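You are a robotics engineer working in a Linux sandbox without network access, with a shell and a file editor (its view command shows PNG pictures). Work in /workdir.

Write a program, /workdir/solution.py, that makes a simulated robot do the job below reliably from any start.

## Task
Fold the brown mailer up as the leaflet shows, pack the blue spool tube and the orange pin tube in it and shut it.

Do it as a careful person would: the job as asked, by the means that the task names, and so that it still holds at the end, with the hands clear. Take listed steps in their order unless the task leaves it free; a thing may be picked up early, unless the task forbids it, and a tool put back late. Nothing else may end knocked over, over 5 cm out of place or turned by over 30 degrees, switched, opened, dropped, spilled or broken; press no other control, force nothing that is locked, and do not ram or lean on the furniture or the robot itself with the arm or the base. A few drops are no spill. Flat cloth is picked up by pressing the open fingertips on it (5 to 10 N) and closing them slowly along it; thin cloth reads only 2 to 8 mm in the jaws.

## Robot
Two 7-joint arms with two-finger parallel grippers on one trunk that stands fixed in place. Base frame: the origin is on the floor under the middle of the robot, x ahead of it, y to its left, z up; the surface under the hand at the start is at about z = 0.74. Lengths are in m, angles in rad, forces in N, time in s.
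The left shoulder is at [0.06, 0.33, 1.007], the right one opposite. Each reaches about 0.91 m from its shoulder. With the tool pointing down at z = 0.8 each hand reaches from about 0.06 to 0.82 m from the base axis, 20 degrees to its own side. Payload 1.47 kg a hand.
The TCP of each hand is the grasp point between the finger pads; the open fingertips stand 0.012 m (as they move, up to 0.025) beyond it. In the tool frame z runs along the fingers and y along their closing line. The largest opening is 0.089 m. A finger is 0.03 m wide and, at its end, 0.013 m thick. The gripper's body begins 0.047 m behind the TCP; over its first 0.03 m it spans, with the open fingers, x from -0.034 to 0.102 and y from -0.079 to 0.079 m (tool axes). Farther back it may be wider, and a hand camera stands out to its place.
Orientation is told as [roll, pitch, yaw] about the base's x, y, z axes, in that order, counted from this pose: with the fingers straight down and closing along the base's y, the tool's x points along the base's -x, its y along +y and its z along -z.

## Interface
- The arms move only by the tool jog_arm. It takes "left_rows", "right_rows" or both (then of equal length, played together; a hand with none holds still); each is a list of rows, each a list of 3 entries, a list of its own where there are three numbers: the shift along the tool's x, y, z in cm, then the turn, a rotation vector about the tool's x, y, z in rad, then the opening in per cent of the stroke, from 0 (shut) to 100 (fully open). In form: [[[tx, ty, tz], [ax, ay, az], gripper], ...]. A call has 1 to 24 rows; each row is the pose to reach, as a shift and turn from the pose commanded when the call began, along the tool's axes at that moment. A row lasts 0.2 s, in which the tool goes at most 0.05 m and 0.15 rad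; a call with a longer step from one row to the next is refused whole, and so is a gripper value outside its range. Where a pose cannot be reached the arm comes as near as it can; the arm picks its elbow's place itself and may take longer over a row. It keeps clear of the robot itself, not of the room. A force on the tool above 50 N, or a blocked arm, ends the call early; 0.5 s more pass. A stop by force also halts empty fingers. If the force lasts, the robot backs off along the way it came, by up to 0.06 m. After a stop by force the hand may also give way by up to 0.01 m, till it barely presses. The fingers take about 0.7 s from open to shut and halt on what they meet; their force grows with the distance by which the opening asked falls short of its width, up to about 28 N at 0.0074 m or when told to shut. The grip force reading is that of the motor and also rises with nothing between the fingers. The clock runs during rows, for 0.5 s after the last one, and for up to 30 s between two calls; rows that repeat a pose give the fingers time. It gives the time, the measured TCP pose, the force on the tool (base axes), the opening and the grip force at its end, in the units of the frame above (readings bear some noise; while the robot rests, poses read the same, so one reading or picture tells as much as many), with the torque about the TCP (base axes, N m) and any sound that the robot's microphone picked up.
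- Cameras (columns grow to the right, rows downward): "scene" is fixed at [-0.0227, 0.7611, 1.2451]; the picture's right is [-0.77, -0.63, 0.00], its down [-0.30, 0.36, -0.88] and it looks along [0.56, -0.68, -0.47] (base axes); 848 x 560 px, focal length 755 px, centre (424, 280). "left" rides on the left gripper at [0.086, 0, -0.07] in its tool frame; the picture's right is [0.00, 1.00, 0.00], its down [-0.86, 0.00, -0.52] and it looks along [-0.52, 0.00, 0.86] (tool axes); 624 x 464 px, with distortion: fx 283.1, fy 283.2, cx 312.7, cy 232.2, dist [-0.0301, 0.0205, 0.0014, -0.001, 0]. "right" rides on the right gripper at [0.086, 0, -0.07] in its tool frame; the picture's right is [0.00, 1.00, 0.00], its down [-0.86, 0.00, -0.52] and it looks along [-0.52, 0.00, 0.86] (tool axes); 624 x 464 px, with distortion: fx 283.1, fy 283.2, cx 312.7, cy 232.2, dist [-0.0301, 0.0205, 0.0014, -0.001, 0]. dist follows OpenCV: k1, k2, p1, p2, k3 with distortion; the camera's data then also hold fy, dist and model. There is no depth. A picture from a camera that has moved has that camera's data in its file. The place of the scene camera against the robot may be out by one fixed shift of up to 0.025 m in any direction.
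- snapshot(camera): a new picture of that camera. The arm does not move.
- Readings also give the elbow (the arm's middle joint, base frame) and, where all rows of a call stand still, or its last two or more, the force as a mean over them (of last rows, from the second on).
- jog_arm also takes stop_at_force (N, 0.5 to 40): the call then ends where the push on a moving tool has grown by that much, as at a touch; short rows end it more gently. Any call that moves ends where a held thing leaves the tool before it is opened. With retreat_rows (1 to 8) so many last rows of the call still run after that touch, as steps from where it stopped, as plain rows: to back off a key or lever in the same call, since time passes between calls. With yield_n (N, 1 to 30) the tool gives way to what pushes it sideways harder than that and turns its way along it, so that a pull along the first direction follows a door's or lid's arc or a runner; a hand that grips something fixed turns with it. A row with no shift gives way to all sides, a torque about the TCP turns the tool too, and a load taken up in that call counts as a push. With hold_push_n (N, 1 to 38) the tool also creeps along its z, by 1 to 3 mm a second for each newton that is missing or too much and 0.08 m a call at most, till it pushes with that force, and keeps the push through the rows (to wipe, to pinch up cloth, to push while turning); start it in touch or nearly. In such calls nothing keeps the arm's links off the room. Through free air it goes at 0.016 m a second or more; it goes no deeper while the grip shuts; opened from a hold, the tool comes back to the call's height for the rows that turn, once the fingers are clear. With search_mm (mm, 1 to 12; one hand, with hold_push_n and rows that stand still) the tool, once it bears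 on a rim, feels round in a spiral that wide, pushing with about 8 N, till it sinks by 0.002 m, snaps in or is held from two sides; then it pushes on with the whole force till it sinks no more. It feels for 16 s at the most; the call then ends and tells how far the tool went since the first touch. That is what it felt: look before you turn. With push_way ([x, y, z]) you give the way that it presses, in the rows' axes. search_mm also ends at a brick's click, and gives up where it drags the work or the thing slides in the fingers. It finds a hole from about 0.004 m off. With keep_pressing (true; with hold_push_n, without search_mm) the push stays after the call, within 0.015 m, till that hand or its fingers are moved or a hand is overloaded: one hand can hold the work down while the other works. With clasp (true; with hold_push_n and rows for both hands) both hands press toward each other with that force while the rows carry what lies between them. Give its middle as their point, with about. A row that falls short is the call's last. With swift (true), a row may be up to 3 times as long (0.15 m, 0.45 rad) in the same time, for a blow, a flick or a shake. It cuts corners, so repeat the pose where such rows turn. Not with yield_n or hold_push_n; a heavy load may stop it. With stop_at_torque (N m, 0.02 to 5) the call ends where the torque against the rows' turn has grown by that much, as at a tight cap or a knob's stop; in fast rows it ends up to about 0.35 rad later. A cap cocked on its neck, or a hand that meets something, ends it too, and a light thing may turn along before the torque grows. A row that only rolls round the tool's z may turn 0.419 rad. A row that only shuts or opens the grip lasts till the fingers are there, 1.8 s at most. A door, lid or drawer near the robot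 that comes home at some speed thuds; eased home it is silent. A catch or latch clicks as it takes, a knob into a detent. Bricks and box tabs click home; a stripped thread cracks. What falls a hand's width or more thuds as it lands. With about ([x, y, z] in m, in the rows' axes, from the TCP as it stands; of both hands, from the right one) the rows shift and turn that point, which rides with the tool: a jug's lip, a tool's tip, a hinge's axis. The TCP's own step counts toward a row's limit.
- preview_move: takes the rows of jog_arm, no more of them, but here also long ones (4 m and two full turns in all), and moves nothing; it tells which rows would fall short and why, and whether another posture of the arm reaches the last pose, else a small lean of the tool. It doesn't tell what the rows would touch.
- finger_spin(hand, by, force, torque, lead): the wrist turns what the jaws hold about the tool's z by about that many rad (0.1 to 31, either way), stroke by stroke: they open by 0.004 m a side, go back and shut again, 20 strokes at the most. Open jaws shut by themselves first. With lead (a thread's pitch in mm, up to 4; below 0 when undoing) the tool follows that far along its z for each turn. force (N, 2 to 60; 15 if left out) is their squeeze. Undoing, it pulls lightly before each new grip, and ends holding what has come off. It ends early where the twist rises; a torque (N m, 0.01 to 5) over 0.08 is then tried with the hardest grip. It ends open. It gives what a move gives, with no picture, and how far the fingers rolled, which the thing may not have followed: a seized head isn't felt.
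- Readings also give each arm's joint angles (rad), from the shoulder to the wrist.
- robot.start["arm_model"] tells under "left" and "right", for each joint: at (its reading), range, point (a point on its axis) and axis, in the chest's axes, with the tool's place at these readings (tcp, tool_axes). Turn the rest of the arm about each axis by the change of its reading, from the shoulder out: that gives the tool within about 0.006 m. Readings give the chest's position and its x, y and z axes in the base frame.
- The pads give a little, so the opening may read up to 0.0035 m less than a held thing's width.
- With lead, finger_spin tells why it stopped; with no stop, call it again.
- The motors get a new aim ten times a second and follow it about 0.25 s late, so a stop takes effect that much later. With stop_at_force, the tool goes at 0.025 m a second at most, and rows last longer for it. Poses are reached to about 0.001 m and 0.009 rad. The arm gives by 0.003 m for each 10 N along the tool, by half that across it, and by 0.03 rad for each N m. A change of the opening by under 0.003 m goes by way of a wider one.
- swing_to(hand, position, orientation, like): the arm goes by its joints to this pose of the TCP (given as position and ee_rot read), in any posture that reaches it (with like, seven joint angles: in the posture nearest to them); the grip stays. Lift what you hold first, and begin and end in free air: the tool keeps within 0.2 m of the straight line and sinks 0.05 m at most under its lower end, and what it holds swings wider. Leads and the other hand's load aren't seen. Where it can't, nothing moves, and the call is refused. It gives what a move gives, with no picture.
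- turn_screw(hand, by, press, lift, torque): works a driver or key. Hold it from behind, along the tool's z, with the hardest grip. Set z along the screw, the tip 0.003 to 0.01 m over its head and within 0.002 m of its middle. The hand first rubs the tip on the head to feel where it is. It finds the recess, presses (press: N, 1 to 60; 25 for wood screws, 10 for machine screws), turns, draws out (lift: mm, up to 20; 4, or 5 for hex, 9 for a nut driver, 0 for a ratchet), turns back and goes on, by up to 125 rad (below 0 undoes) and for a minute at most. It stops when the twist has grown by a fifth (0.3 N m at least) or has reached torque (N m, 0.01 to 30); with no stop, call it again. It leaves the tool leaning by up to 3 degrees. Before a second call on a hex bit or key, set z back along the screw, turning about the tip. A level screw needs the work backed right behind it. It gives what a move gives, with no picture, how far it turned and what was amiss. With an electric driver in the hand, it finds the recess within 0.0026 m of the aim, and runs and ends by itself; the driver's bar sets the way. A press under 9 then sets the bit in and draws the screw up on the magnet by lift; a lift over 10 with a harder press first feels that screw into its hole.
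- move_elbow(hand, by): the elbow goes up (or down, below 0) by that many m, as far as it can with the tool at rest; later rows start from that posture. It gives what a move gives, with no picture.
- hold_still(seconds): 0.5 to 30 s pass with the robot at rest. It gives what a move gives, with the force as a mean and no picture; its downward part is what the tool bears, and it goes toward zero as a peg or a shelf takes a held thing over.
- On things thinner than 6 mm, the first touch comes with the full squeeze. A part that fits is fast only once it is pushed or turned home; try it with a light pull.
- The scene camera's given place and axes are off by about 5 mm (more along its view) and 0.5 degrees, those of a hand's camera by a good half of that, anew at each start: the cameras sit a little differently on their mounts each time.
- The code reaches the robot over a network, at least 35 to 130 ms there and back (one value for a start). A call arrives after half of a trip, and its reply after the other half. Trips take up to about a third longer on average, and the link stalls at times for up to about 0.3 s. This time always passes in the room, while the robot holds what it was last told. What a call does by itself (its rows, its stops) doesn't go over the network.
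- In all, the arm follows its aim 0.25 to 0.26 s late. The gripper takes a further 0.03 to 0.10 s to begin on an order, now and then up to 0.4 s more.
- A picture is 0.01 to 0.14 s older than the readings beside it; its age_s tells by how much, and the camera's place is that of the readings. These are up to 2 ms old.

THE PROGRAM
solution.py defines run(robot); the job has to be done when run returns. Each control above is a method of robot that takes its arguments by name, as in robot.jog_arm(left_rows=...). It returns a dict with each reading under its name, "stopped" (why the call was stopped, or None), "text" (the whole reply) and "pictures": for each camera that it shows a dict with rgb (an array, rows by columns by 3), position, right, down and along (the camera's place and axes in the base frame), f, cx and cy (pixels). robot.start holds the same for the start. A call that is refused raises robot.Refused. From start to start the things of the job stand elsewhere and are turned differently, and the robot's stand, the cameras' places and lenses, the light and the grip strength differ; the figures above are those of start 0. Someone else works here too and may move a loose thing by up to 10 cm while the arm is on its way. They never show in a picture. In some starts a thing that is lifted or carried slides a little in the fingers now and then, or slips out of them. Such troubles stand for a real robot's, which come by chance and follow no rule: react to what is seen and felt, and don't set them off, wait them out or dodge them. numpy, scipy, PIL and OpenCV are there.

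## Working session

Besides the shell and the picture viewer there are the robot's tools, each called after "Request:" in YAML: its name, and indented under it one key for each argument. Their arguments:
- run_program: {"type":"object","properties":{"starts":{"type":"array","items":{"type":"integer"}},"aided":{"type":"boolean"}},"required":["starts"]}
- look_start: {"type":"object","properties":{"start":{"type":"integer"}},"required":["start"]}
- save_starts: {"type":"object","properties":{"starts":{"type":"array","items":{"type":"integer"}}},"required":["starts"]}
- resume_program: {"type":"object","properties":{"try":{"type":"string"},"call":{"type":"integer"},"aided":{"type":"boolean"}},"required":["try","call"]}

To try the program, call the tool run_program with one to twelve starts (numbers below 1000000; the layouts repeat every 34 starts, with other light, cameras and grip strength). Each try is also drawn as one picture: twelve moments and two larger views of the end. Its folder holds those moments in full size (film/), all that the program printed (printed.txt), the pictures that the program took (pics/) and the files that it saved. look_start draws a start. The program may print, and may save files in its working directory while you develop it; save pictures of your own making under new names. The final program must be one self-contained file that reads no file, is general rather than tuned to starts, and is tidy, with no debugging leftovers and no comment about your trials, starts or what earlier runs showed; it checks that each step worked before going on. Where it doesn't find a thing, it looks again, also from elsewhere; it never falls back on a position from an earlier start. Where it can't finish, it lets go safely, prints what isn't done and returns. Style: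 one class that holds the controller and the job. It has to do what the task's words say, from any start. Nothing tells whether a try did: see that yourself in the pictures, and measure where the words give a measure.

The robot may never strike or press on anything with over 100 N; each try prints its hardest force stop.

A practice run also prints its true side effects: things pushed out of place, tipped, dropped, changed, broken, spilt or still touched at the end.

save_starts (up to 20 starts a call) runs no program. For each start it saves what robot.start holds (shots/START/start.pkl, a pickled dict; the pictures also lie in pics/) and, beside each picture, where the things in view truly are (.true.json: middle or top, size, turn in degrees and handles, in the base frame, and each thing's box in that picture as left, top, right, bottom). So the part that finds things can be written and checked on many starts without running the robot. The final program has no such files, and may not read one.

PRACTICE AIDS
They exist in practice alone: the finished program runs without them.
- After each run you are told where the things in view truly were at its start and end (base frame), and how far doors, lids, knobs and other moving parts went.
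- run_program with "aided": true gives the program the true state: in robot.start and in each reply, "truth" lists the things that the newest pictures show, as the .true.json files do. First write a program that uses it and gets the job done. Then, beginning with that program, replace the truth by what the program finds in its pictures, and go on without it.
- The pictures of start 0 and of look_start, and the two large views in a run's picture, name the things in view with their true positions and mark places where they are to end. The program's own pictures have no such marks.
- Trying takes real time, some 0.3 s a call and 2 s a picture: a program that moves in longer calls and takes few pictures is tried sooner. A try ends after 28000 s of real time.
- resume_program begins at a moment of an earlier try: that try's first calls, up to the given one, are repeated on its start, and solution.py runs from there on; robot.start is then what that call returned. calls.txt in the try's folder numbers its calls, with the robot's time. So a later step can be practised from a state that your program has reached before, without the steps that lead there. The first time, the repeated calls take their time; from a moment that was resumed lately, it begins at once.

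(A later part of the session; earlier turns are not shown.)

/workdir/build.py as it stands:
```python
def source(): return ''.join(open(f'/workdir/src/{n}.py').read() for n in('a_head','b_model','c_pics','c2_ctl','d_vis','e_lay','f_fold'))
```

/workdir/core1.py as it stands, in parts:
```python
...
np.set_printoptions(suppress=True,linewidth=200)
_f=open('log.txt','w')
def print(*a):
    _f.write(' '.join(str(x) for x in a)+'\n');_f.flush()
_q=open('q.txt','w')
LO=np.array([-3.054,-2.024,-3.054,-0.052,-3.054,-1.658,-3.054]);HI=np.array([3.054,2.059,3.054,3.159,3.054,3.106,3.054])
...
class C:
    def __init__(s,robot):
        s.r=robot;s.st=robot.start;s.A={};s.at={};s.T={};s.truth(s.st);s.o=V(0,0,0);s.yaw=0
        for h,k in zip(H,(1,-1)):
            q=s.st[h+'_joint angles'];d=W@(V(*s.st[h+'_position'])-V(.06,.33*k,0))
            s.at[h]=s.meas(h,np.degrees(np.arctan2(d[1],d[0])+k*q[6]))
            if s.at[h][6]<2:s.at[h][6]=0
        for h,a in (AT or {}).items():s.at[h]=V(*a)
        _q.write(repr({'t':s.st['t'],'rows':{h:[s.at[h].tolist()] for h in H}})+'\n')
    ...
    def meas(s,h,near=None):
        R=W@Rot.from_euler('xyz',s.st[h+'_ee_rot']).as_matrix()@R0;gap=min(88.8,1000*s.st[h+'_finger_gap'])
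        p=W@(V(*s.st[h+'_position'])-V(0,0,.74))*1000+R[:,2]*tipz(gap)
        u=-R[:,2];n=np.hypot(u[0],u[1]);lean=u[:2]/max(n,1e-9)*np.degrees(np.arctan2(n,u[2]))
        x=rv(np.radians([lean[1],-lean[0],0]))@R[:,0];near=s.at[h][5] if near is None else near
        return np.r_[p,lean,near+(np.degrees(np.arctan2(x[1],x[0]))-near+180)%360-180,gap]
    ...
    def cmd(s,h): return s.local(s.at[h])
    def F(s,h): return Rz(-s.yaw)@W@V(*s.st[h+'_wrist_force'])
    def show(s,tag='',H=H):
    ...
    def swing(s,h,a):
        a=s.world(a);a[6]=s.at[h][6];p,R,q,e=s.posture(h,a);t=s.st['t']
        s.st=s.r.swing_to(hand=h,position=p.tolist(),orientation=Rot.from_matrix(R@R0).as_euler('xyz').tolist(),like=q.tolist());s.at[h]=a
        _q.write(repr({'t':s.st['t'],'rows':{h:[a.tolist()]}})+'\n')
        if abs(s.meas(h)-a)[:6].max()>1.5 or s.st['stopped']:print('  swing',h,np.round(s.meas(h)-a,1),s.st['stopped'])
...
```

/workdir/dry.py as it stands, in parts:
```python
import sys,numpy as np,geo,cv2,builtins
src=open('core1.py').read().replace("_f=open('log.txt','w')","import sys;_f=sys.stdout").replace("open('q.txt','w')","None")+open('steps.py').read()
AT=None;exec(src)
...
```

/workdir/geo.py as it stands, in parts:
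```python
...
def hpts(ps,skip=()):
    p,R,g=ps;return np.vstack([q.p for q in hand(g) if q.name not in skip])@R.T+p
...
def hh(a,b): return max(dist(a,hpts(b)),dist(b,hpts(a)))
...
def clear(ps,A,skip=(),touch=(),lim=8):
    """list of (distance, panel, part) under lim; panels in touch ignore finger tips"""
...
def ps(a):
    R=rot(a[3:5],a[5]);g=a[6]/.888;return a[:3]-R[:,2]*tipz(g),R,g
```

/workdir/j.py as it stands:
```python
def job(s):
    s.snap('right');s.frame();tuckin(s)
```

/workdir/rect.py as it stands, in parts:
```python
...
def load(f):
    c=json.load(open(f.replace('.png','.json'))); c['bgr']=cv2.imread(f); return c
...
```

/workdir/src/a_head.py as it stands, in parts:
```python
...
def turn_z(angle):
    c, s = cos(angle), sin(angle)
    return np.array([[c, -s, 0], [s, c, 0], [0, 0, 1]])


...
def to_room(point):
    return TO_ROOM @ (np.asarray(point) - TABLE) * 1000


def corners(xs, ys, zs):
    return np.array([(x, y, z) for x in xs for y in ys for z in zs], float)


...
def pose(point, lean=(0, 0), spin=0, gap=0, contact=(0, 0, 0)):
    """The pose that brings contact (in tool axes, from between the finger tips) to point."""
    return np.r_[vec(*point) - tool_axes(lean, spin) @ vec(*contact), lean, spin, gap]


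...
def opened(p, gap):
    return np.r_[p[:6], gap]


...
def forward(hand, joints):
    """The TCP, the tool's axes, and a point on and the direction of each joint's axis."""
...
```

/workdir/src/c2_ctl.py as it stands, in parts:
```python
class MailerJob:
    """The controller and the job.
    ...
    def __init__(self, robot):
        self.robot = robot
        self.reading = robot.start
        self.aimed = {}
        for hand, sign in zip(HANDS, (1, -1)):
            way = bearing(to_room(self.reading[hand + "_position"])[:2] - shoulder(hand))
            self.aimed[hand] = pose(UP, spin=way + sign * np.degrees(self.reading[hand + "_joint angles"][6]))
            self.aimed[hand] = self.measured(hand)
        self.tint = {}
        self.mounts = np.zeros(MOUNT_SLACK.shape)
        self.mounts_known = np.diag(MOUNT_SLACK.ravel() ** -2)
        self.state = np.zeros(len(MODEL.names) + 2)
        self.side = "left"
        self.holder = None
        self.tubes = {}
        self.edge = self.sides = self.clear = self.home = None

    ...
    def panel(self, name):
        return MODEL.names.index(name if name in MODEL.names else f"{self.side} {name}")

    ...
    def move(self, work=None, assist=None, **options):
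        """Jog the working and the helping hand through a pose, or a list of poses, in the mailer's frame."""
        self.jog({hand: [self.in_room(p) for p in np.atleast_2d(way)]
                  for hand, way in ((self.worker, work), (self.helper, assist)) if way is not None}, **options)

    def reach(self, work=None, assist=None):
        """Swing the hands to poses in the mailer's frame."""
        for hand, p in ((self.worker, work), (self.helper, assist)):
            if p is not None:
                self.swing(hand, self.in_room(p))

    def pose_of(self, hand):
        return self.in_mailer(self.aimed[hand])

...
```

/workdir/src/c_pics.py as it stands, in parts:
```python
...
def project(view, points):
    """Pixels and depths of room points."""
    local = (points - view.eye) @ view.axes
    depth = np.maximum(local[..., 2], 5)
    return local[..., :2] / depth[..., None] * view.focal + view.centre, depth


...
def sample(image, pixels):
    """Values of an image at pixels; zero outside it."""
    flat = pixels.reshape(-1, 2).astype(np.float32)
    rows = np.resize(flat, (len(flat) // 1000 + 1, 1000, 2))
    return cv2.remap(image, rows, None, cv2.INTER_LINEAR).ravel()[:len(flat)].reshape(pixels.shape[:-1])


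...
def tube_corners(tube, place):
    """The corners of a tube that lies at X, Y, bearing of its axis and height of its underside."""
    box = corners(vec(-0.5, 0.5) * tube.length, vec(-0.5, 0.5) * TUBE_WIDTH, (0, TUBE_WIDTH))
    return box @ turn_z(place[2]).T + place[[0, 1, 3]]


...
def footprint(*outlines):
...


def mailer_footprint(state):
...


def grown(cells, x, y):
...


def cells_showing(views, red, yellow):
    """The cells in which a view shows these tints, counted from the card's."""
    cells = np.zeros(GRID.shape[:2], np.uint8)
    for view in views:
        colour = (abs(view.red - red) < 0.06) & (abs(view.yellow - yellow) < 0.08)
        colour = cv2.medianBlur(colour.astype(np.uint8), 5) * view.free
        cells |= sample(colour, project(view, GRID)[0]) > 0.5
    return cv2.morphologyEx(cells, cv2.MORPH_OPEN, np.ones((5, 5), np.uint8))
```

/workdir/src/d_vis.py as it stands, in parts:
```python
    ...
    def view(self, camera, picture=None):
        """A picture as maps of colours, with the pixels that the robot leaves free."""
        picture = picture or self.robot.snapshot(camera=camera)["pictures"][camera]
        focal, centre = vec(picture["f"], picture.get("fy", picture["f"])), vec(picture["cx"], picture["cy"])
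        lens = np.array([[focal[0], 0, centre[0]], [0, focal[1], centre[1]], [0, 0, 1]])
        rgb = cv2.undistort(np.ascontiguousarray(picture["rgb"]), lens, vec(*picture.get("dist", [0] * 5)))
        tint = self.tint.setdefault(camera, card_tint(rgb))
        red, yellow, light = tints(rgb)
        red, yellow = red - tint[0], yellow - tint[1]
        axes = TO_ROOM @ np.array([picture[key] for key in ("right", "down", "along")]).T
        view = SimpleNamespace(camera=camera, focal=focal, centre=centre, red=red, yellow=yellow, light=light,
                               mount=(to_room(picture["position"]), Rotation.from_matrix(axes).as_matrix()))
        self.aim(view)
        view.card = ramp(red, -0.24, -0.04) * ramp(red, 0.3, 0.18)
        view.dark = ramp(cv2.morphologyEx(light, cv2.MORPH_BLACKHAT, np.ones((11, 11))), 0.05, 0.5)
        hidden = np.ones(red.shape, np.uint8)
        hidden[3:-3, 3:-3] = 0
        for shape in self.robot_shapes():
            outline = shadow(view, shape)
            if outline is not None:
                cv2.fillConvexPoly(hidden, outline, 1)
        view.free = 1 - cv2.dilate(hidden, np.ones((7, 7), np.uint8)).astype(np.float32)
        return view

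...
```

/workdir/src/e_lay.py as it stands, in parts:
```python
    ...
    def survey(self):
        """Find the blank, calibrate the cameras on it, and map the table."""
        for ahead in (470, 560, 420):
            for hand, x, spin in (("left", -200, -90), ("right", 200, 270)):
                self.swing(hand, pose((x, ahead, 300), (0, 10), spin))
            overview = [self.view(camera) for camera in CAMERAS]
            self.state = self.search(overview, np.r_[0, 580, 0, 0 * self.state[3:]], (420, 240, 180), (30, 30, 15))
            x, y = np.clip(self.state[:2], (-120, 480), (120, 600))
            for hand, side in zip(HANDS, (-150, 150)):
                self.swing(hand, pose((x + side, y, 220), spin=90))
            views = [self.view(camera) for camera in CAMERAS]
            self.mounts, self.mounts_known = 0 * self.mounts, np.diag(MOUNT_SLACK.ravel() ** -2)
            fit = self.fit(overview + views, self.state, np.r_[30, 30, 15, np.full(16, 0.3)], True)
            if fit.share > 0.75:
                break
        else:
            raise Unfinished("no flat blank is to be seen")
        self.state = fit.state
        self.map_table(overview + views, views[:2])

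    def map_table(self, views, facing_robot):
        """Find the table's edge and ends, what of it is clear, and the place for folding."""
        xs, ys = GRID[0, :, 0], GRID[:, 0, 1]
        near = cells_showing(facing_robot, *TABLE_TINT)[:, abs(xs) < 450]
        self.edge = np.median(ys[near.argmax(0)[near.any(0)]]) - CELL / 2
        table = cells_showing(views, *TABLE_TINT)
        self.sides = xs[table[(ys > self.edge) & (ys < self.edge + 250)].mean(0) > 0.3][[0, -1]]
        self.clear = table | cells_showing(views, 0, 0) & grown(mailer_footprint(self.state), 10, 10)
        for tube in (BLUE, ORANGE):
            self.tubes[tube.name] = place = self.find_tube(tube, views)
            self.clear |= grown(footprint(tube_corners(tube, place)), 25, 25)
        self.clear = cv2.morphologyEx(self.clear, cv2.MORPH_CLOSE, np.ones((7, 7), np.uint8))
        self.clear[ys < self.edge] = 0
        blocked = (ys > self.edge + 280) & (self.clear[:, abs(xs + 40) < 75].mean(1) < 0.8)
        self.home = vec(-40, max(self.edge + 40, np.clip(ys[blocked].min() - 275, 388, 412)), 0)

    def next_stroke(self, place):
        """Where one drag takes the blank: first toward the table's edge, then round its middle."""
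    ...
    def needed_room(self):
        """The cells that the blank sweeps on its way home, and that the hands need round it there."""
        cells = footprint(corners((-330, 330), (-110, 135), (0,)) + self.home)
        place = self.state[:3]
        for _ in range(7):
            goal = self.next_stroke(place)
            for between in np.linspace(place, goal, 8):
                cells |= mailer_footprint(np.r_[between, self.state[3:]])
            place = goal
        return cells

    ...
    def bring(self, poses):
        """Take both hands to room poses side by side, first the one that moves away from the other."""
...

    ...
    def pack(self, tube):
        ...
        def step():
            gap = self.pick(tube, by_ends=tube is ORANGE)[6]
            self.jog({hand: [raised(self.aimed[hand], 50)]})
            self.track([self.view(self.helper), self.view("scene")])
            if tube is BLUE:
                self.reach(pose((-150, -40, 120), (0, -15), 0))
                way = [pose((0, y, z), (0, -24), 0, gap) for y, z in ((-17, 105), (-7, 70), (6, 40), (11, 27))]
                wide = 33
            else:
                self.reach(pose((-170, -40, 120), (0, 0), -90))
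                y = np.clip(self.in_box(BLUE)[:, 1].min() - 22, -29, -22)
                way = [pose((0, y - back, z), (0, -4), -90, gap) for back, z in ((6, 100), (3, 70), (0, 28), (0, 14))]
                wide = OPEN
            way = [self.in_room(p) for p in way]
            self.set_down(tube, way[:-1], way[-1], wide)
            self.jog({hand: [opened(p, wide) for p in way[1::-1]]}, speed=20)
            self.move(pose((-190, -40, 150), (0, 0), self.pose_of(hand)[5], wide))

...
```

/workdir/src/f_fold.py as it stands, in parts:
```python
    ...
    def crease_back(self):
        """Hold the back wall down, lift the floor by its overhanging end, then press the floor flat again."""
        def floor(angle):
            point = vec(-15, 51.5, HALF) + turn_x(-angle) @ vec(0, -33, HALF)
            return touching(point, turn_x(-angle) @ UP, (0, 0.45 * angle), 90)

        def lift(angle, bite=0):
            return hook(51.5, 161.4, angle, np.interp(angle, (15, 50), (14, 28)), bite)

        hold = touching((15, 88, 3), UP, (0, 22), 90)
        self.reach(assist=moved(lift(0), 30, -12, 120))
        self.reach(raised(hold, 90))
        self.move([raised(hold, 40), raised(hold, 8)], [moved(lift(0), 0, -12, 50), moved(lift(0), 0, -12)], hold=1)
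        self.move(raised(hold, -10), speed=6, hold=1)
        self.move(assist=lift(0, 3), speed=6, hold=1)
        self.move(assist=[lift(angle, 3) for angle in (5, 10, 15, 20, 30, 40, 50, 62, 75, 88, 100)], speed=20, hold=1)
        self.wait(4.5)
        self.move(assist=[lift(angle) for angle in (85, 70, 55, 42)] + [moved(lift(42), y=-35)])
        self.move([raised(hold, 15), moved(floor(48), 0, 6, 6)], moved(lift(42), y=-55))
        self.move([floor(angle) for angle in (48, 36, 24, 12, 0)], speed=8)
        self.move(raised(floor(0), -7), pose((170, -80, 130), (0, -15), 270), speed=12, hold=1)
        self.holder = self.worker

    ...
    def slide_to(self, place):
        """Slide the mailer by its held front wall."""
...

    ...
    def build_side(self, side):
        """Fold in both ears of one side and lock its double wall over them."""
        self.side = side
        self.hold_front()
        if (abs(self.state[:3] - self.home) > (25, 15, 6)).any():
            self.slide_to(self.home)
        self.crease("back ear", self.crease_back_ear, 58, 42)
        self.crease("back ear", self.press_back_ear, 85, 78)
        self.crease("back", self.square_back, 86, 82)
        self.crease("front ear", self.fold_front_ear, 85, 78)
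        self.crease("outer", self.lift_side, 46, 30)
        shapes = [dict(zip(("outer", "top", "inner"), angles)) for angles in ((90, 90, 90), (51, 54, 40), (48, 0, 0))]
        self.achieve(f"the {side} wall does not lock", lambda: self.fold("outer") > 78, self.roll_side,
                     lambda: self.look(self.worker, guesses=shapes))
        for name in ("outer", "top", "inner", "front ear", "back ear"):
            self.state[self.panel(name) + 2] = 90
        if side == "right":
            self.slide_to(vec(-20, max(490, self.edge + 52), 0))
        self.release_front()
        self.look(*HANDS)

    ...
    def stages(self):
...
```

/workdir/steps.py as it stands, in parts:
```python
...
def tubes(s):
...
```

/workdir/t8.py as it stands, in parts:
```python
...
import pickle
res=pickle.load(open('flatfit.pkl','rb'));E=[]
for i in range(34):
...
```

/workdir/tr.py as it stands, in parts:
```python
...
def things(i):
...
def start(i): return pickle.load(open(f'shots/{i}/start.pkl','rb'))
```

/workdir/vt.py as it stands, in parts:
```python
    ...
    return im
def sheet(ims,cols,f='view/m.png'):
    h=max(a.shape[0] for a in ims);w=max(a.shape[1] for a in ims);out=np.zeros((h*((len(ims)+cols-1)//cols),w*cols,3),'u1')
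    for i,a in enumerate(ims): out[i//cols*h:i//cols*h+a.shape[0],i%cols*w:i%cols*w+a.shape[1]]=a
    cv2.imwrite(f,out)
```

```bash
cd /workdir && cat > dry2.py <<'E'
"""dry2.py full|lay starts... : the real program against a kinematic stand-in"""
import sys,build,tr,geo,pickle
exec(build.source())
np.set_printoptions(precision=0,suppress=True,linewidth=200)
c1={};exec(open('core1.py').read().replace("_f=open('log.txt','w')","").replace("_q=open('q.txt','w')",""),c1)
EDGE={i:390 for i in(2,7,11,13,24,30)};EDGE.update({i:440 for i in(3,6,9,10,20,21,23,26,29,31,33)})
WALL=[480,635,645,645,485,490,545,640,635,685,535,690,635,590,630,535,535,540,635,685,690,540,585,590,700,590,640,625,650,500,645,630,635,595]
SHORT=dict(zip(MODEL.names[1:],'fw bw lid tuck lfe lbe lw lo lt li rfe rbe rw ro rt ri'.split()))
def segd(a,b,c,d):
    u=np.linspace(0,1,8)[:,None];return np.linalg.norm((a+(b-a)*u)[:,None]-(c+(d-c)*u)[None],axis=2).min()
class Fake:
    class Refused(Exception):pass
    def __init__(s,i):
        s.start=tr.start(i);s.i=i;s.q={h:np.array(s.start[h+'_joint angles']) for h in HANDS};s.t=0;s.notes={}
        s.p={h:(np.array(s.start[h+'_position']),TOOL_DOWN.copy()) for h in HANDS};s.g={h:OPEN for h in HANDS}
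    def read(s):
        r={'stopped':None,'text':'','t':s.t}
        for h in HANDS:r.update({h+'_position':s.p[h][0],h+'_ee_rot':Rotation.from_matrix(s.p[h][1]@TOOL_DOWN).as_euler('xyz'),h+'_finger_gap':s.g[h]/1000,h+'_joint angles':s.q[h],h+'_wrist_force':np.zeros(3)})
        return r
    def note(s,k,v,mx=False):
        f=sys._getframe();n=[]
        while f:
            if f.f_code.co_filename=='<string>' and f.f_code.co_name not in('jog','move','swing','reach','achieve','crease','<lambda>','run','bring'):n.append(f'{f.f_code.co_name}:{f.f_lineno}')
            f=f.f_back
        d=s.notes.setdefault(n[0]+(' R' if s.job.side=='right' else ''),{});d[k]=(max if mx else min)(d.get(k,v),v)
    def check(s,hands,box):
        J={h:forward(h,s.q[h]) for h in HANDS};ps={h:(to_room(J[h][0]),TO_ROOM@J[h][1],s.g[h]/.888) for h in HANDS};job=s.job
        for h in hands:
            m=np.minimum(s.q[h]-JOINT_LOW,JOINT_HIGH-s.q[h]);j=m.argmin()
            if m[j]<.15:s.note(f'{h[0]}q{j+1}',round(m[j],2))
            P=geo.hpts(ps[h]);x=max(-1000*J[h][2][3:,1].min()+65,P[:,0].max())
            if WALL[s.i]-x<25:s.note(h[0]+'wall',round(WALL[s.i]-x))
            if job.clear is not None:
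                Q=P-np.c_[0*P[:,0],np.minimum(P[:,2],265)*.73-15,0*P[:,0]];Q=Q[Q[:,2]<280];c=((Q[:,:2]-GRID[0,0,:2])/CELL).astype(int).clip(0,(339,169))
                if s.leaf[c[:,1],c[:,0]].any():s.note(h[0]+'LEAF',1)
            for t in (BLUE,ORANGE):
                if t.name in job.tubes and not(h==t.hand and job.busy is t):
                    pl=job.tubes[t.name];Q=(P-np.r_[pl[:2],13])@turn_z(pl[2]);d=(abs(Q)-(t.length/2,13,13)).max(1).min()
                    if d<15 and pl[3]==0:s.note(h[0]+t.name[:4],round(d))
            if box and P[:,2].min()<8:s.note(h[0]+'LOW',round(P[:,2].min()))
            if job.state[3:].any() or box:
                M=turn_z(-job.state[2]);p=(M@(ps[h][0]-np.r_[job.state[:2],0]),M@ps[h][1],ps[h][2]);A={SHORT[n]:a for n,a in zip(MODEL.names[1:],job.state[3:])}
                if box and job.state[3:].any():
                    for d,n,part in geo.clear(p,A,lim=10)[:1]:s.note(f'{h[0]}-{n}-{part}',d)
        if np.linalg.norm(ps['left'][0]-ps['right'][0])<300:
            d=geo.hh(ps['left'],ps['right'])
            if d[0]<15:s.note('hh',round(d[0]))
        A,B=J['left'][2],J['right'][2];d=min(segd(A[i],A[k],B[j],B[l]) for i,k in((3,4),(5,6)) for j,l in((3,4),(5,6)))
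        if d<.125:s.note('arms',round(d,2))
    def jog_arm(s,left_rows=None,right_rows=None,**kw):
        R={h:r for h,r in(('left',left_rows),('right',right_rows)) if r};p0=dict(s.p);n=len(left_rows or right_rows);assert n<=24;last=dict(p0)
        for i in range(n):
            for h,r in R.items():
                new=(p0[h][0]+p0[h][1]@r[i][0]/100,p0[h][1]@Rotation.from_rotvec(r[i][1]).as_matrix())
                assert np.linalg.norm(new[0]-s.p[h][0])<.05 and Rotation.from_matrix(new[1]@s.p[h][1].T).magnitude()<.15
                s.p[h]=new;s.g[h]=r[i][2]*.888
            if i==n-1 or any(np.linalg.norm(s.p[h][0]-last[h][0])>.025 or abs(s.p[h][1]-last[h][1]).max()>.15 for h in R):
                for h in R:
                    s.q[h],e=c1['ik'](h,*s.p[h],s.q[h],k=0,n=10)
                    if e>.002:s.note(h[0]+'REACH',round(e*1000),True)
                last=dict(s.p);s.check(R,False)
        s.t+=n*.2+.6;return s.read()
    def swing_to(s,hand,position,orientation,like):
        q0=s.q[hand];s.p[hand]=(np.array(position),Rotation.from_euler('xyz',orientation).as_matrix()@TOOL_DOWN)
        e=np.linalg.norm(forward(hand,like)[0]-position)
        if e>.002:s.note(hand[0]+'REACH',round(e*1000),True)
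        for u in np.linspace(0,1,9)[1:]:s.q[hand]=q0+(np.array(like)-q0)*u;s.check([hand],True)
        s.t+=1.5+abs(like-q0).max();return s.read()
    def hold_still(s,seconds):s.t+=seconds;return s.read()
class Dry(MailerJob):
    busy=None;n=0
    def view(s,camera,picture=None): return MailerJob.view(s,camera,picture) if picture else None
    def survey(s):
        i=s.robot.i;T=tr.things(i);st,s.mounts=pickle.load(open('flatfit.pkl','rb'))[i];s.state=st*np.r_[1,1,1,np.zeros(16)]
        vs=[s.view(c,s.robot.start['pictures'][c]) for c in CAMERAS];s.true={t.name:np.r_[tr.pose(T[t.name]),0] for t in(BLUE,ORANGE)}
        xs,ys=GRID[0,:,0],GRID[:,0,1];rect=((GRID[...,0]<WALL[i])&(GRID[...,0]>WALL[i]-1200)&(GRID[...,1]>EDGE.get(i,340))).astype('u1')
        seen=np.any([sample(v.free,project(v,GRID)[0])>.9 for v in vs],0);tab=cells_showing(vs,*TABLE_TINT)
        non=rect&seen&(1-tab)&(1-(cells_showing(vs,0,0)&grown(mailer_footprint(s.state),5,5)))&(GRID[...,1]>640)
        non=cv2.morphologyEx(non.astype('u1'),cv2.MORPH_OPEN,np.ones((9,21),'u1'));s.robot.leaf=leaf=np.maximum.accumulate(non&(abs(GRID[...,0]-WALL[i]+620)<260),0)
        global cells_showing_
        old=cells_showing;globals()['cells_showing']=lambda v,r,y:(rect&(1-leaf))*np.uint8(r<0)
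        s.map_table(0,0);globals()['cells_showing']=old
        for hand,x,spin in(("left",-200,-90),("right",200,270)):s.swing(hand,pose((x,470,300),(0,10),spin))
        x,y=np.clip(s.state[:2],(-120,480),(120,600))
        for hand,side in zip(HANDS,(-150,150)):s.swing(hand,pose((x+side,y,220),spin=90))
        s.log=[f'{i} home{s.home[:2]}'];s.sweep=s.needed_room();s.first=s.state.copy();s.t0=dict(s.true)
    def tube_in(s,views,tube,height=0):return s.true[tube.name]
    def track(s,views,guesses=({},),calibrate=False):pass
    def look(s,*hands,guesses=({},),calibrate=False):
        for n,a in guesses[0].items():s.state[s.panel(n)+2]=a
        MailerJob.look(s,*hands)
    def gap(s,h):
        g=MailerJob.gap(s,h);return max(g,3) if not s.busy else g+8*(abs(g-18)<1 or abs(g-74)<1)
    def pick(s,tube,by_ends):s.busy=tube;s.log.append(f'pick {tube.name[:4]}');return MailerJob.pick(s,tube,by_ends)
    def set_down(s,tube,way,down,gap):
        MailerJob.set_down(s,tube,way,down,gap);s.true[tube.name]=s.tubes[tube.name]=np.r_[down[:2],down[5]+90*(down[6]>50),3*s.state[3:].any()];s.log.append(str(down[:2]))
    def achieve(s,*a):MailerJob.achieve(s,*a);s.busy=None
    def drag(s):s.n+=1;MailerJob.drag(s)
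ims=[]
for i in map(int,sys.argv[2:]):
    r=Fake(i);j=r.job=Dry(r);st=j.stages()
    try:
        for k,(n,f) in enumerate(st):
            if sys.argv[1]=='lay' and k==2:j.state[3:]=90;j.state[5:7]=0;j.state[[9,15]]=0;j.state[:2]=(-20,490);j.move(*(opened(j.pose_of(h),0) for h in HANDS));j.look(*HANDS)
            if k==2:parked=dict(j.tubes)
            if sys.argv[1]=='full' or k in(0,1,5,6):f()
    except Unfinished as e:print('UNFINISHED',e);parked=dict(j.tubes)
    print(*j.log,'drags',j.n,'t',round(r.t),'LEAF-SWEPT' if (j.sweep&r.leaf).any() else '')
    for k,v in r.notes.items():print('   ',k,' '.join(f'{a}={b}' for a,b in v.items()))
    im=np.stack([j.clear*90+j.sweep*60]*3,-1);im[mailer_footprint(j.first)>0]=(80,130,180);im[r.leaf>0]=255
    for t,c in((BLUE,(255,80,0)),(ORANGE,(0,120,255))):im[footprint(tube_corners(t,j.t0[t.name]))>0]=np.array(c)//2;im[footprint(tube_corners(t,parked[t.name]))>0]=c
    im=im[::-1][30:160,20:320].copy();cv2.putText(im,str(i),(5,15),0,.5,(0,0,255));ims.append(im)
while len(ims)%5:ims.append(0*im)
cv2.imwrite('view/m.png',np.vstack([np.hstack(ims[k:k+5]) for k in range(0,len(ims),5)]))
E
time python dry2.py full 0 25 33
```

```text
0 home[-40. 390.] pick blue [-425.  425.] pick oran [180. 605.] pick blue [-20. 501.] pick oran [-20. 466.] drags 2 t 642 LEAF-SWEPT
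    crease_back:1076 hh=6
    crease_back:1081 rwall=-26
    look:783 rwall=-12 lLOW=-24 l-lfe-knuckle=-1.0 l-table-=-15.1
    fold_front:1094 hh=13
    press_back_ear:1202 hh=13
    roll_side:1284 hh=14
    roll_side:1285 hh=15
    roll_side:1286 hh=15
    roll_side:1287 hh=14
    roll_side:1289 hh=14
    roll_side:1292 hh=14
    press_back_ear:1202 R hh=13
    roll_side:1284 R hh=14
    roll_side:1285 R hh=15
    roll_side:1286 R hh=15
    roll_side:1287 R hh=15
    roll_side:1289 R hh=14
    roll_side:1292 R hh=15
    step:1040 R r-rw-tip=2.7
25 home[-40. 412.] pick blue [-425.  515.] pick oran [345. 490.] pick blue [-20. 501.] pick oran [-20. 466.] drags 2 t 636 LEAF-SWEPT
    crease_back:1076 hh=6
    fold_front:1094 hh=13
    press_back_ear:1202 hh=13
    roll_side:1284 hh=14
    roll_side:1285 hh=15
    roll_side:1286 hh=15
    roll_side:1287 hh=14
    roll_side:1289 hh=14
    roll_side:1292 hh=14
    press_back_ear:1202 R hh=13
    roll_side:1284 R hh=14
    roll_side:1285 R hh=15
    roll_side:1286 R hh=15
    roll_side:1287 R hh=15
    roll_side:1289 R hh=14
    roll_side:1292 R hh=15
33 home[-40. 482.] pick blue [-290.  725.] pick blue [-20. 506.] pick oran [-20. 470.] drags 2 t 623 
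    crease_back:1076 hh=6 arms=0.11
    fold_front:1094 hh=13
    press_back_ear:1202 hh=13
    roll_side:1284 hh=14
    roll_side:1285 hh=15
    roll_side:1286 hh=15
    roll_side:1287 hh=14
    roll_side:1289 hh=14
    roll_side:1292 hh=14
    press_back_ear:1202 R hh=13
    roll_side:1284 R hh=14
    roll_side:1285 R hh=15
    roll_side:1286 R hh=15
    roll_side:1287 R hh=15
    roll_side:1289 R hh=14
    roll_side:1292 R hh=15
    step:1040 R r-rw-tip=-0.7
real	2m32.708s
user	2m32.568s
sys	0m0.300s
```

```bash
cd /workdir && python - <<'E'
s=open('src/f_fold.py').read()
s=s.replace("pose((170, -80, 130), (0, -15), 270), speed=12, hold=1)","pose((70, -115, 140), (0, -20), 270), speed=12, hold=1)")
open('src/f_fold.py','w').write(s)
s=open('src/e_lay.py').read()
s=s.replace("self.reach(pose((-150, -40, 120), (0, -15), 0))","self.reach(pose((-220, -40, 120), (0, -10), 0))").replace("self.reach(pose((-170, -40, 120), (0, 0), -90))","self.reach(pose((-220, -40, 120), (0, 0), -90))")
open('src/e_lay.py','w').write(s)
s=open('dry2.py').read()
s=s.replace("if d[0]<15:","if d[0]<12:").replace("        for u in np.linspace(0,1,9)[1:]:","        if abs(q0[2])>.7:s.note(hand[0]+'drift',round(q0[2],2));s.note('q',str(np.round(q0*100))+str(s.job.state[3:]))\n        for u in np.linspace(0,1,9)[1:]:")
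open('dry2.py','w').write(s)
E
(python dry2.py full 0 > /tmp/a.txt &  python dry2.py lay $(seq 1 12) > /tmp/b.txt; wait); cat /tmp/a.txt /tmp/b.txt
```

```text
Traceback (most recent call last):
  File "/workdir/dry2.py", line 107, in <module>
    if sys.argv[1]=='full' or k in(0,1,5,6):f()
                                            ~^^
  File "/workdir/dry2.py", line 84, in survey
    for hand,x,spin in(("left",-200,-90),("right",200,270)):s.swing(hand,pose((x,470,300),(0,10),spin))
                                                            ~~~~~~~^^^^^^^^^^^^^^^^^^^^^^^^^^^^^^^^^^^^
  File "<string>", line 598, in swing
  File "/workdir/dry2.py", line 67, in swing_to
    if abs(q0[2])>.7:s.note(hand[0]+'drift',round(q0[2],2));s.note('q',str(np.round(q0*100))+str(s.job.state[3:]))
                     ~~~~~~^^^^^^^^^^^^^^^^^^^^^^^^^^^^^^^^
  File "/workdir/dry2.py", line 25, in note
    d=s.notes.setdefault(n[0]+(' R' if s.job.side=='right' else ''),{});d[k]=(max if mx else min)(d.get(k,v),v)
                         ~^^^
IndexError: list index out of range
Traceback (most recent call last):
  File "/workdir/dry2.py", line 107, in <module>
    if sys.argv[1]=='full' or k in(0,1,5,6):f()
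                                            ~^^
  File "/workdir/dry2.py", line 84, in survey
    for hand,x,spin in(("left",-200,-90),("right",200,270)):s.swing(hand,pose((x,470,300),(0,10),spin))
                                                            ~~~~~~~^^^^^^^^^^^^^^^^^^^^^^^^^^^^^^^^^^^^
  File "<string>", line 598, in swing
  File "/workdir/dry2.py", line 67, in swing_to
    if abs(q0[2])>.7:s.note(hand[0]+'drift',round(q0[2],2));s.note('q',str(np.round(q0*100))+str(s.job.state[3:]))
                     ~~~~~~^^^^^^^^^^^^^^^^^^^^^^^^^^^^^^^^
  File "/workdir/dry2.py", line 25, in note
    d=s.notes.setdefault(n[0]+(' R' if s.job.side=='right' else ''),{});d[k]=(max if mx else min)(d.get(k,v),v)
                         ~^^^
IndexError: list index out of range
```

```bash
cd /workdir && sed -i "s/f=sys._getframe();n=\[\]/f=sys._getframe();n=[]/; s/d=s.notes.setdefault(n\[0\]+/d=s.notes.setdefault((n+['survey'])[0]+/" dry2.py && (python dry2.py full 0 > /tmp/a.txt &  python dry2.py lay $(seq 1 12) > /tmp/b.txt; wait); cat /tmp/a.txt /tmp/b.txt | sed 's/  */ /g' | cut -c1-250
```

```text
0 home[-40. 390.] pick blue [-425. 425.] pick oran [180. 605.] pick blue [-20. 501.] pick oran [-20. 466.] drags 2 t 642 LEAF-SWEPT
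 survey ldrift=0.91 q=[-116. -32. 91. 218. 27. 117. 276.][-0. 0. 0. 0. 0. 0. 0. -0. -0. -0. -0. -0. -0. 0. 0. 0.]
 crease_back:1076 hh=6
 look:783 ldrift=2.11 q=[-181. 87. 211. 276. -94. 93. -160.][90. 85. 0. 0. 0. 85. 0. -0. -0. -0. -0. -0. -0. 0. 0. 0.] lLOW=-24 l-lfe-knuckle=-1.0 l-table-=-15.1
1 home[-40. 412.] pick blue [-315. 640.] pick oran [345. 495.] pick blue [-20. 501.] pick oran [-21. 466.] drags 2 t 144 
 survey ldrift=-1.2 q=[ 143. -48. -88. 220. -38. 128. -243.][ 0. 0. 0. 0. 0. 0. -0. -0. -0. -0. -0. -0. -0. 0. 0. 0.] rdrift=-0.88
2 home[-40. 432.] pick blue [-295. 665.] pick oran [345. 510.] pick blue [-20. 501.] pick oran [-20. 466.] drags 3 t 152 
 survey rdrift=-0.88 q=[ 143. -45. -88. 217. -36. 129. -244.][-0. -0. -0. 0. 0. 0. 0. -0. -0. -0. -0. -0. -0. 0. 0. 0.]
3 home[-40. 482.] pick blue [-425. 545.] pick oran [345. 615.] pick blue [-20. 501.] pick oran [-21. 466.] drags 2 t 141 LEAF-SWEPT
 survey ldrift=-1.59 q=[ 141. -52. -85. 216. -39. 136. -242.][ 0. -0. -0. 0. 0. -0. -0. -0. 0. 0. 0. -0. -0. -0. -0. -0.] rdrift=-0.85
4 home[-40. 412.] pick oran [345. 440.] pick blue [-20. 501.] pick oran [-20. 466.] drags 4 t 154 
 survey hh=4
5 home[-40. 412.] pick oran [345. 420.] pick blue [-20. 501.] pick oran [-20. 466.] drags 4 t 144 LEAF-SWEPT
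 survey ldrift=-0.74 q=[ 132. -75. -74. 218. -48. 156. -241.][-0. 0. 0. 0. 0. 0. 0. -0. -0. -0. -0. -0. -0. 0. 0. 0.]
6 home[-40. 482.] pick blue [-345. 715.] pick oran [190. 715.] pick blue [-20. 501.] pick oran [-20. 466.] drags 2 t 142 
 survey ldrift=-0.98 q=[ -49. 26. 83. 176. -21. 121. -274.][-0. 0. 0. 0. 0. 0. 0. -0. -0. -0. -0. -0. -0. 0. 0. 0.] rdrift=0.83
7 home[-40. 432.] pick blue [-425. 535.] pick oran [345. 475.] pick blue [-20. 501.] pick oran [-20. 466.] drags 2 t 139 
 survey rdrift=-0.78 q=[ 136. -62. -78. 212. -42. 149. -242.][-0. 0. 0. 0. -0. -0. 0. -0. -0. -0. -0. -0. -0. 0. -0. -0.]
8 home[-40. 412.] pick blue [-425. 450.] pick blue [-20. 501.] pick oran [-19. 466.] drags 4 t 148 LEAF-SWEPT
 survey ldrift=-0.89 q=[ 128. -79. -70. 216. -48. 162. -242.][-0. -0. -0. -0. 0. 0. 0. 0. 0. -0. -0. -0. -0. 0. 0. 0.] rdrift=-0.7
9 home[-40. 482.] pick blue [-280. 715.] pick oran [410. 725.] pick blue [-20. 501.] pick oran [-20. 466.] drags 3 t 156 
10 home[-40. 482.] pick oran [345. 540.] pick blue [-20. 501.] pick oran [-21. 466.] drags 4 t 148 
11 home[-40. 432.] pick blue [-220. 665.] pick oran [420. 640.] pick blue [-20. 501.] pick oran [-20. 466.] drags 4 t 165 
 survey rdrift=0.72 q=[-106. -42. 72. 211. 28. 136. 270.][-0. 0. 0. 0. 0. 0. 0. -0. -0. -0. -0. -0. -0. 0. 0. 0.]
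12 home[-40. 412.] pick blue [-230. 640.] pick oran [345. 520.] pick blue [-20. 501.] pick oran [-20. 466.] drags 4 t 163 
 survey rdrift=-0.88 q=[ 144. -43. -88. 215. -34. 129. -244.][-0. 0. 0. 0. -0. -0. -0. -0. -0. -0. -0. -0. -0. -0. -0. -0.]
```

```bash
cd /workdir && python - <<'E'
s=open('src/e_lay.py').read()
s=s.replace('''            for hand, x, spin in (("left", -200, -90), ("right", 200, 270)):
                self.swing(hand, pose((x, ahead, 300), (0, 10), spin))
''','''            self.bring({"left": pose((-200, ahead, 300), (0, 10), -90), "right": pose((200, ahead, 300), (0, 10), 270)})
''').replace('''            for hand, side in zip(HANDS, (-150, 150)):
                self.swing(hand, pose((x + side, y, 220), spin=90))
''','''            self.bring({"left": pose((x - 150, y, 220), spin=90), "right": pose((x + 150, y, 220), spin=90)})
''').replace('''388, 412)), 0)
''','''388, 412)), 0)
        self.stand = vec(-40, max(445, self.home[1]), 0)
''').replace("footprint(corners((-330, 330), (-110, 135), (0,)) + self.home)","footprint(corners((-330, 330), (self.home[1] - self.stand[1] - 110, 135), (0,)) + self.stand)")
open('src/e_lay.py','w').write(s)
s=open('src/f_fold.py').read()
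s=s.replace('''self.home) > (25, 15, 6)).any():
            self.slide_to(self.home)''','''self.stand) > (25, 15, 6)).any():
            self.slide_to(self.stand)
            self.look(self.worker)''')
open('src/f_fold.py','w').write(s)
s=open('src/c2_ctl.py').read().replace("self.home = None","self.home = self.stand = None");open('src/c2_ctl.py','w').write(s)
s=open('dry2.py').read()
s=s.replace("if abs(q0[2])>.7:","if abs(q0[2])>.8 and s.t>9:").replace('''for hand,x,spin in(("left",-200,-90),("right",200,270)):s.swing(hand,pose((x,470,300),(0,10),spin))''','''s.bring({"left":pose((-200,470,300),(0,10),-90),"right":pose((200,470,300),(0,10),270)})''').replace("for hand,side in zip(HANDS,(-150,150)):s.swing(hand,pose((x+side,y,220),spin=90))",'''s.bring({"left":pose((x-150,y,220),spin=90),"right":pose((x+150,y,220),spin=90)})''')
s=s.replace("cv2.imwrite('view/m.png'","cv2.imwrite(f'view/d{sys.argv[2]}.png'").replace(";s.log.append(str(down[:2]))",";s.log.append('' if s.state[3:].any() else str(down[:2]))").replace("s.log.append(f'pick {tube.name[:4]}')","s.log.append(tube.name[0])")
open('dry2.py','w').write(s)
E
(python dry2.py lay $(seq 0 14) > /tmp/a.txt &  python dry2.py lay $(seq 15 33) > /tmp/b.txt; wait); cat /tmp/a.txt /tmp/b.txt | sed 's/  */ /g' | cut -c1-200; python -c "
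import cv2,numpy as np;cv2.imwrite('view/m.png',np.vstack([cv2.imread(f'view/d{i}.png') for i in (0,15)]))"
```

```text
0 home[-40. 390.] b [-425. 425.] o [180. 660.] b o drags 2 t 142 LEAF-SWEPT
1 home[-40. 412.] b [-300. 675.] o [345. 495.] b o drags 2 t 144 
2 home[-40. 432.] b [-295. 675.] o [345. 510.] b o drags 3 t 152 
3 home[-40. 482.] b [-425. 545.] o [345. 615.] b o drags 2 t 141 LEAF-SWEPT
4 home[-40. 412.] o [345. 440.] b o drags 4 t 154 
5 home[-40. 412.] o [345. 420.] b o drags 4 t 144 LEAF-SWEPT
6 home[-40. 482.] b [-345. 715.] o [190. 715.] b o drags 2 t 142 
7 home[-40. 432.] b [-425. 535.] o [345. 475.] b o drags 2 t 139 
8 home[-40. 412.] b [-425. 450.] b o drags 4 t 148 LEAF-SWEPT
9 home[-40. 482.] b [-280. 715.] o [410. 725.] b o drags 3 t 156 
10 home[-40. 482.] o [345. 540.] b o drags 4 t 148 
11 home[-40. 432.] b [-220. 675.] o [420. 640.] b o drags 4 t 165 
12 home[-40. 412.] b [-425. 425.] o [345. 520.] b o drags 4 t 162 
13 home[-40. 432.] b [-425. 535.] o [345. 500.] b o drags 3 t 155 
14 home[-40. 412.] b [-425. 480.] b o drags 2 t 123 LEAF-SWEPT
15 home[-40. 412.] b [-460. 545.] o [145. 660.] b o drags 3 t 153 
16 home[-40. 412.] b [-425. 530.] o [345. 410.] b o drags 3 t 151 
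17 home[-40. 412.] b [-425. 425.] o [140. 660.] b o drags 2 t 146 
18 home[-40. 412.] b [-425. 475.] o [345. 415.] b o drags 4 t 165 
19 home[-40. 412.] b [-425. 465.] o [345. 440.] b o drags 2 t 137 
20 home[-40. 482.] b [-265. 715.] o [370. 725.] b o drags 3 t 152 
21 home[-40. 482.] b [-425. 545.] o [265. 700.] b o drags 2 t 141 
22 home[-40. 400.] b [-445. 425.] o [345. 485.] b o drags 3 t 148 LEAF-SWEPT
23 home[-40. 482.] b [-330. 730.] o [345. 540.] b o drags 3 t 155 
24 home[-40. 432.] b [-255. 675.] o [270. 660.] b o drags 2 t 143 
25 home[-40. 412.] b [-425. 515.] o [345. 490.] b o drags 2 t 137 LEAF-SWEPT
26 home[-40. 482.] b [-425. 560.] b o drags 2 t 125 
27 home[-40. 412.] b [-425. 460.] o [345. 500.] b o drags 2 t 137 
28 home[-40. 412.] b [-220. 675.] o [345. 420.] b o drags 2 t 142 
29 home[-40. 482.] b [-510. 530.] o [180. 700.] b o drags 4 t 164 
30 home[-40. 432.] b [-425. 525.] o [300. 690.] b o drags 3 t 156 
31 home[-40. 482.] b [-320. 715.] b o drags 3 t 132 
32 home[-40. 412.] b [-425. 445.] o [210. 660.] b o drags 4 t 162 
33 home[-40. 482.] b [-290. 725.] b o drags 2 t 125 
```

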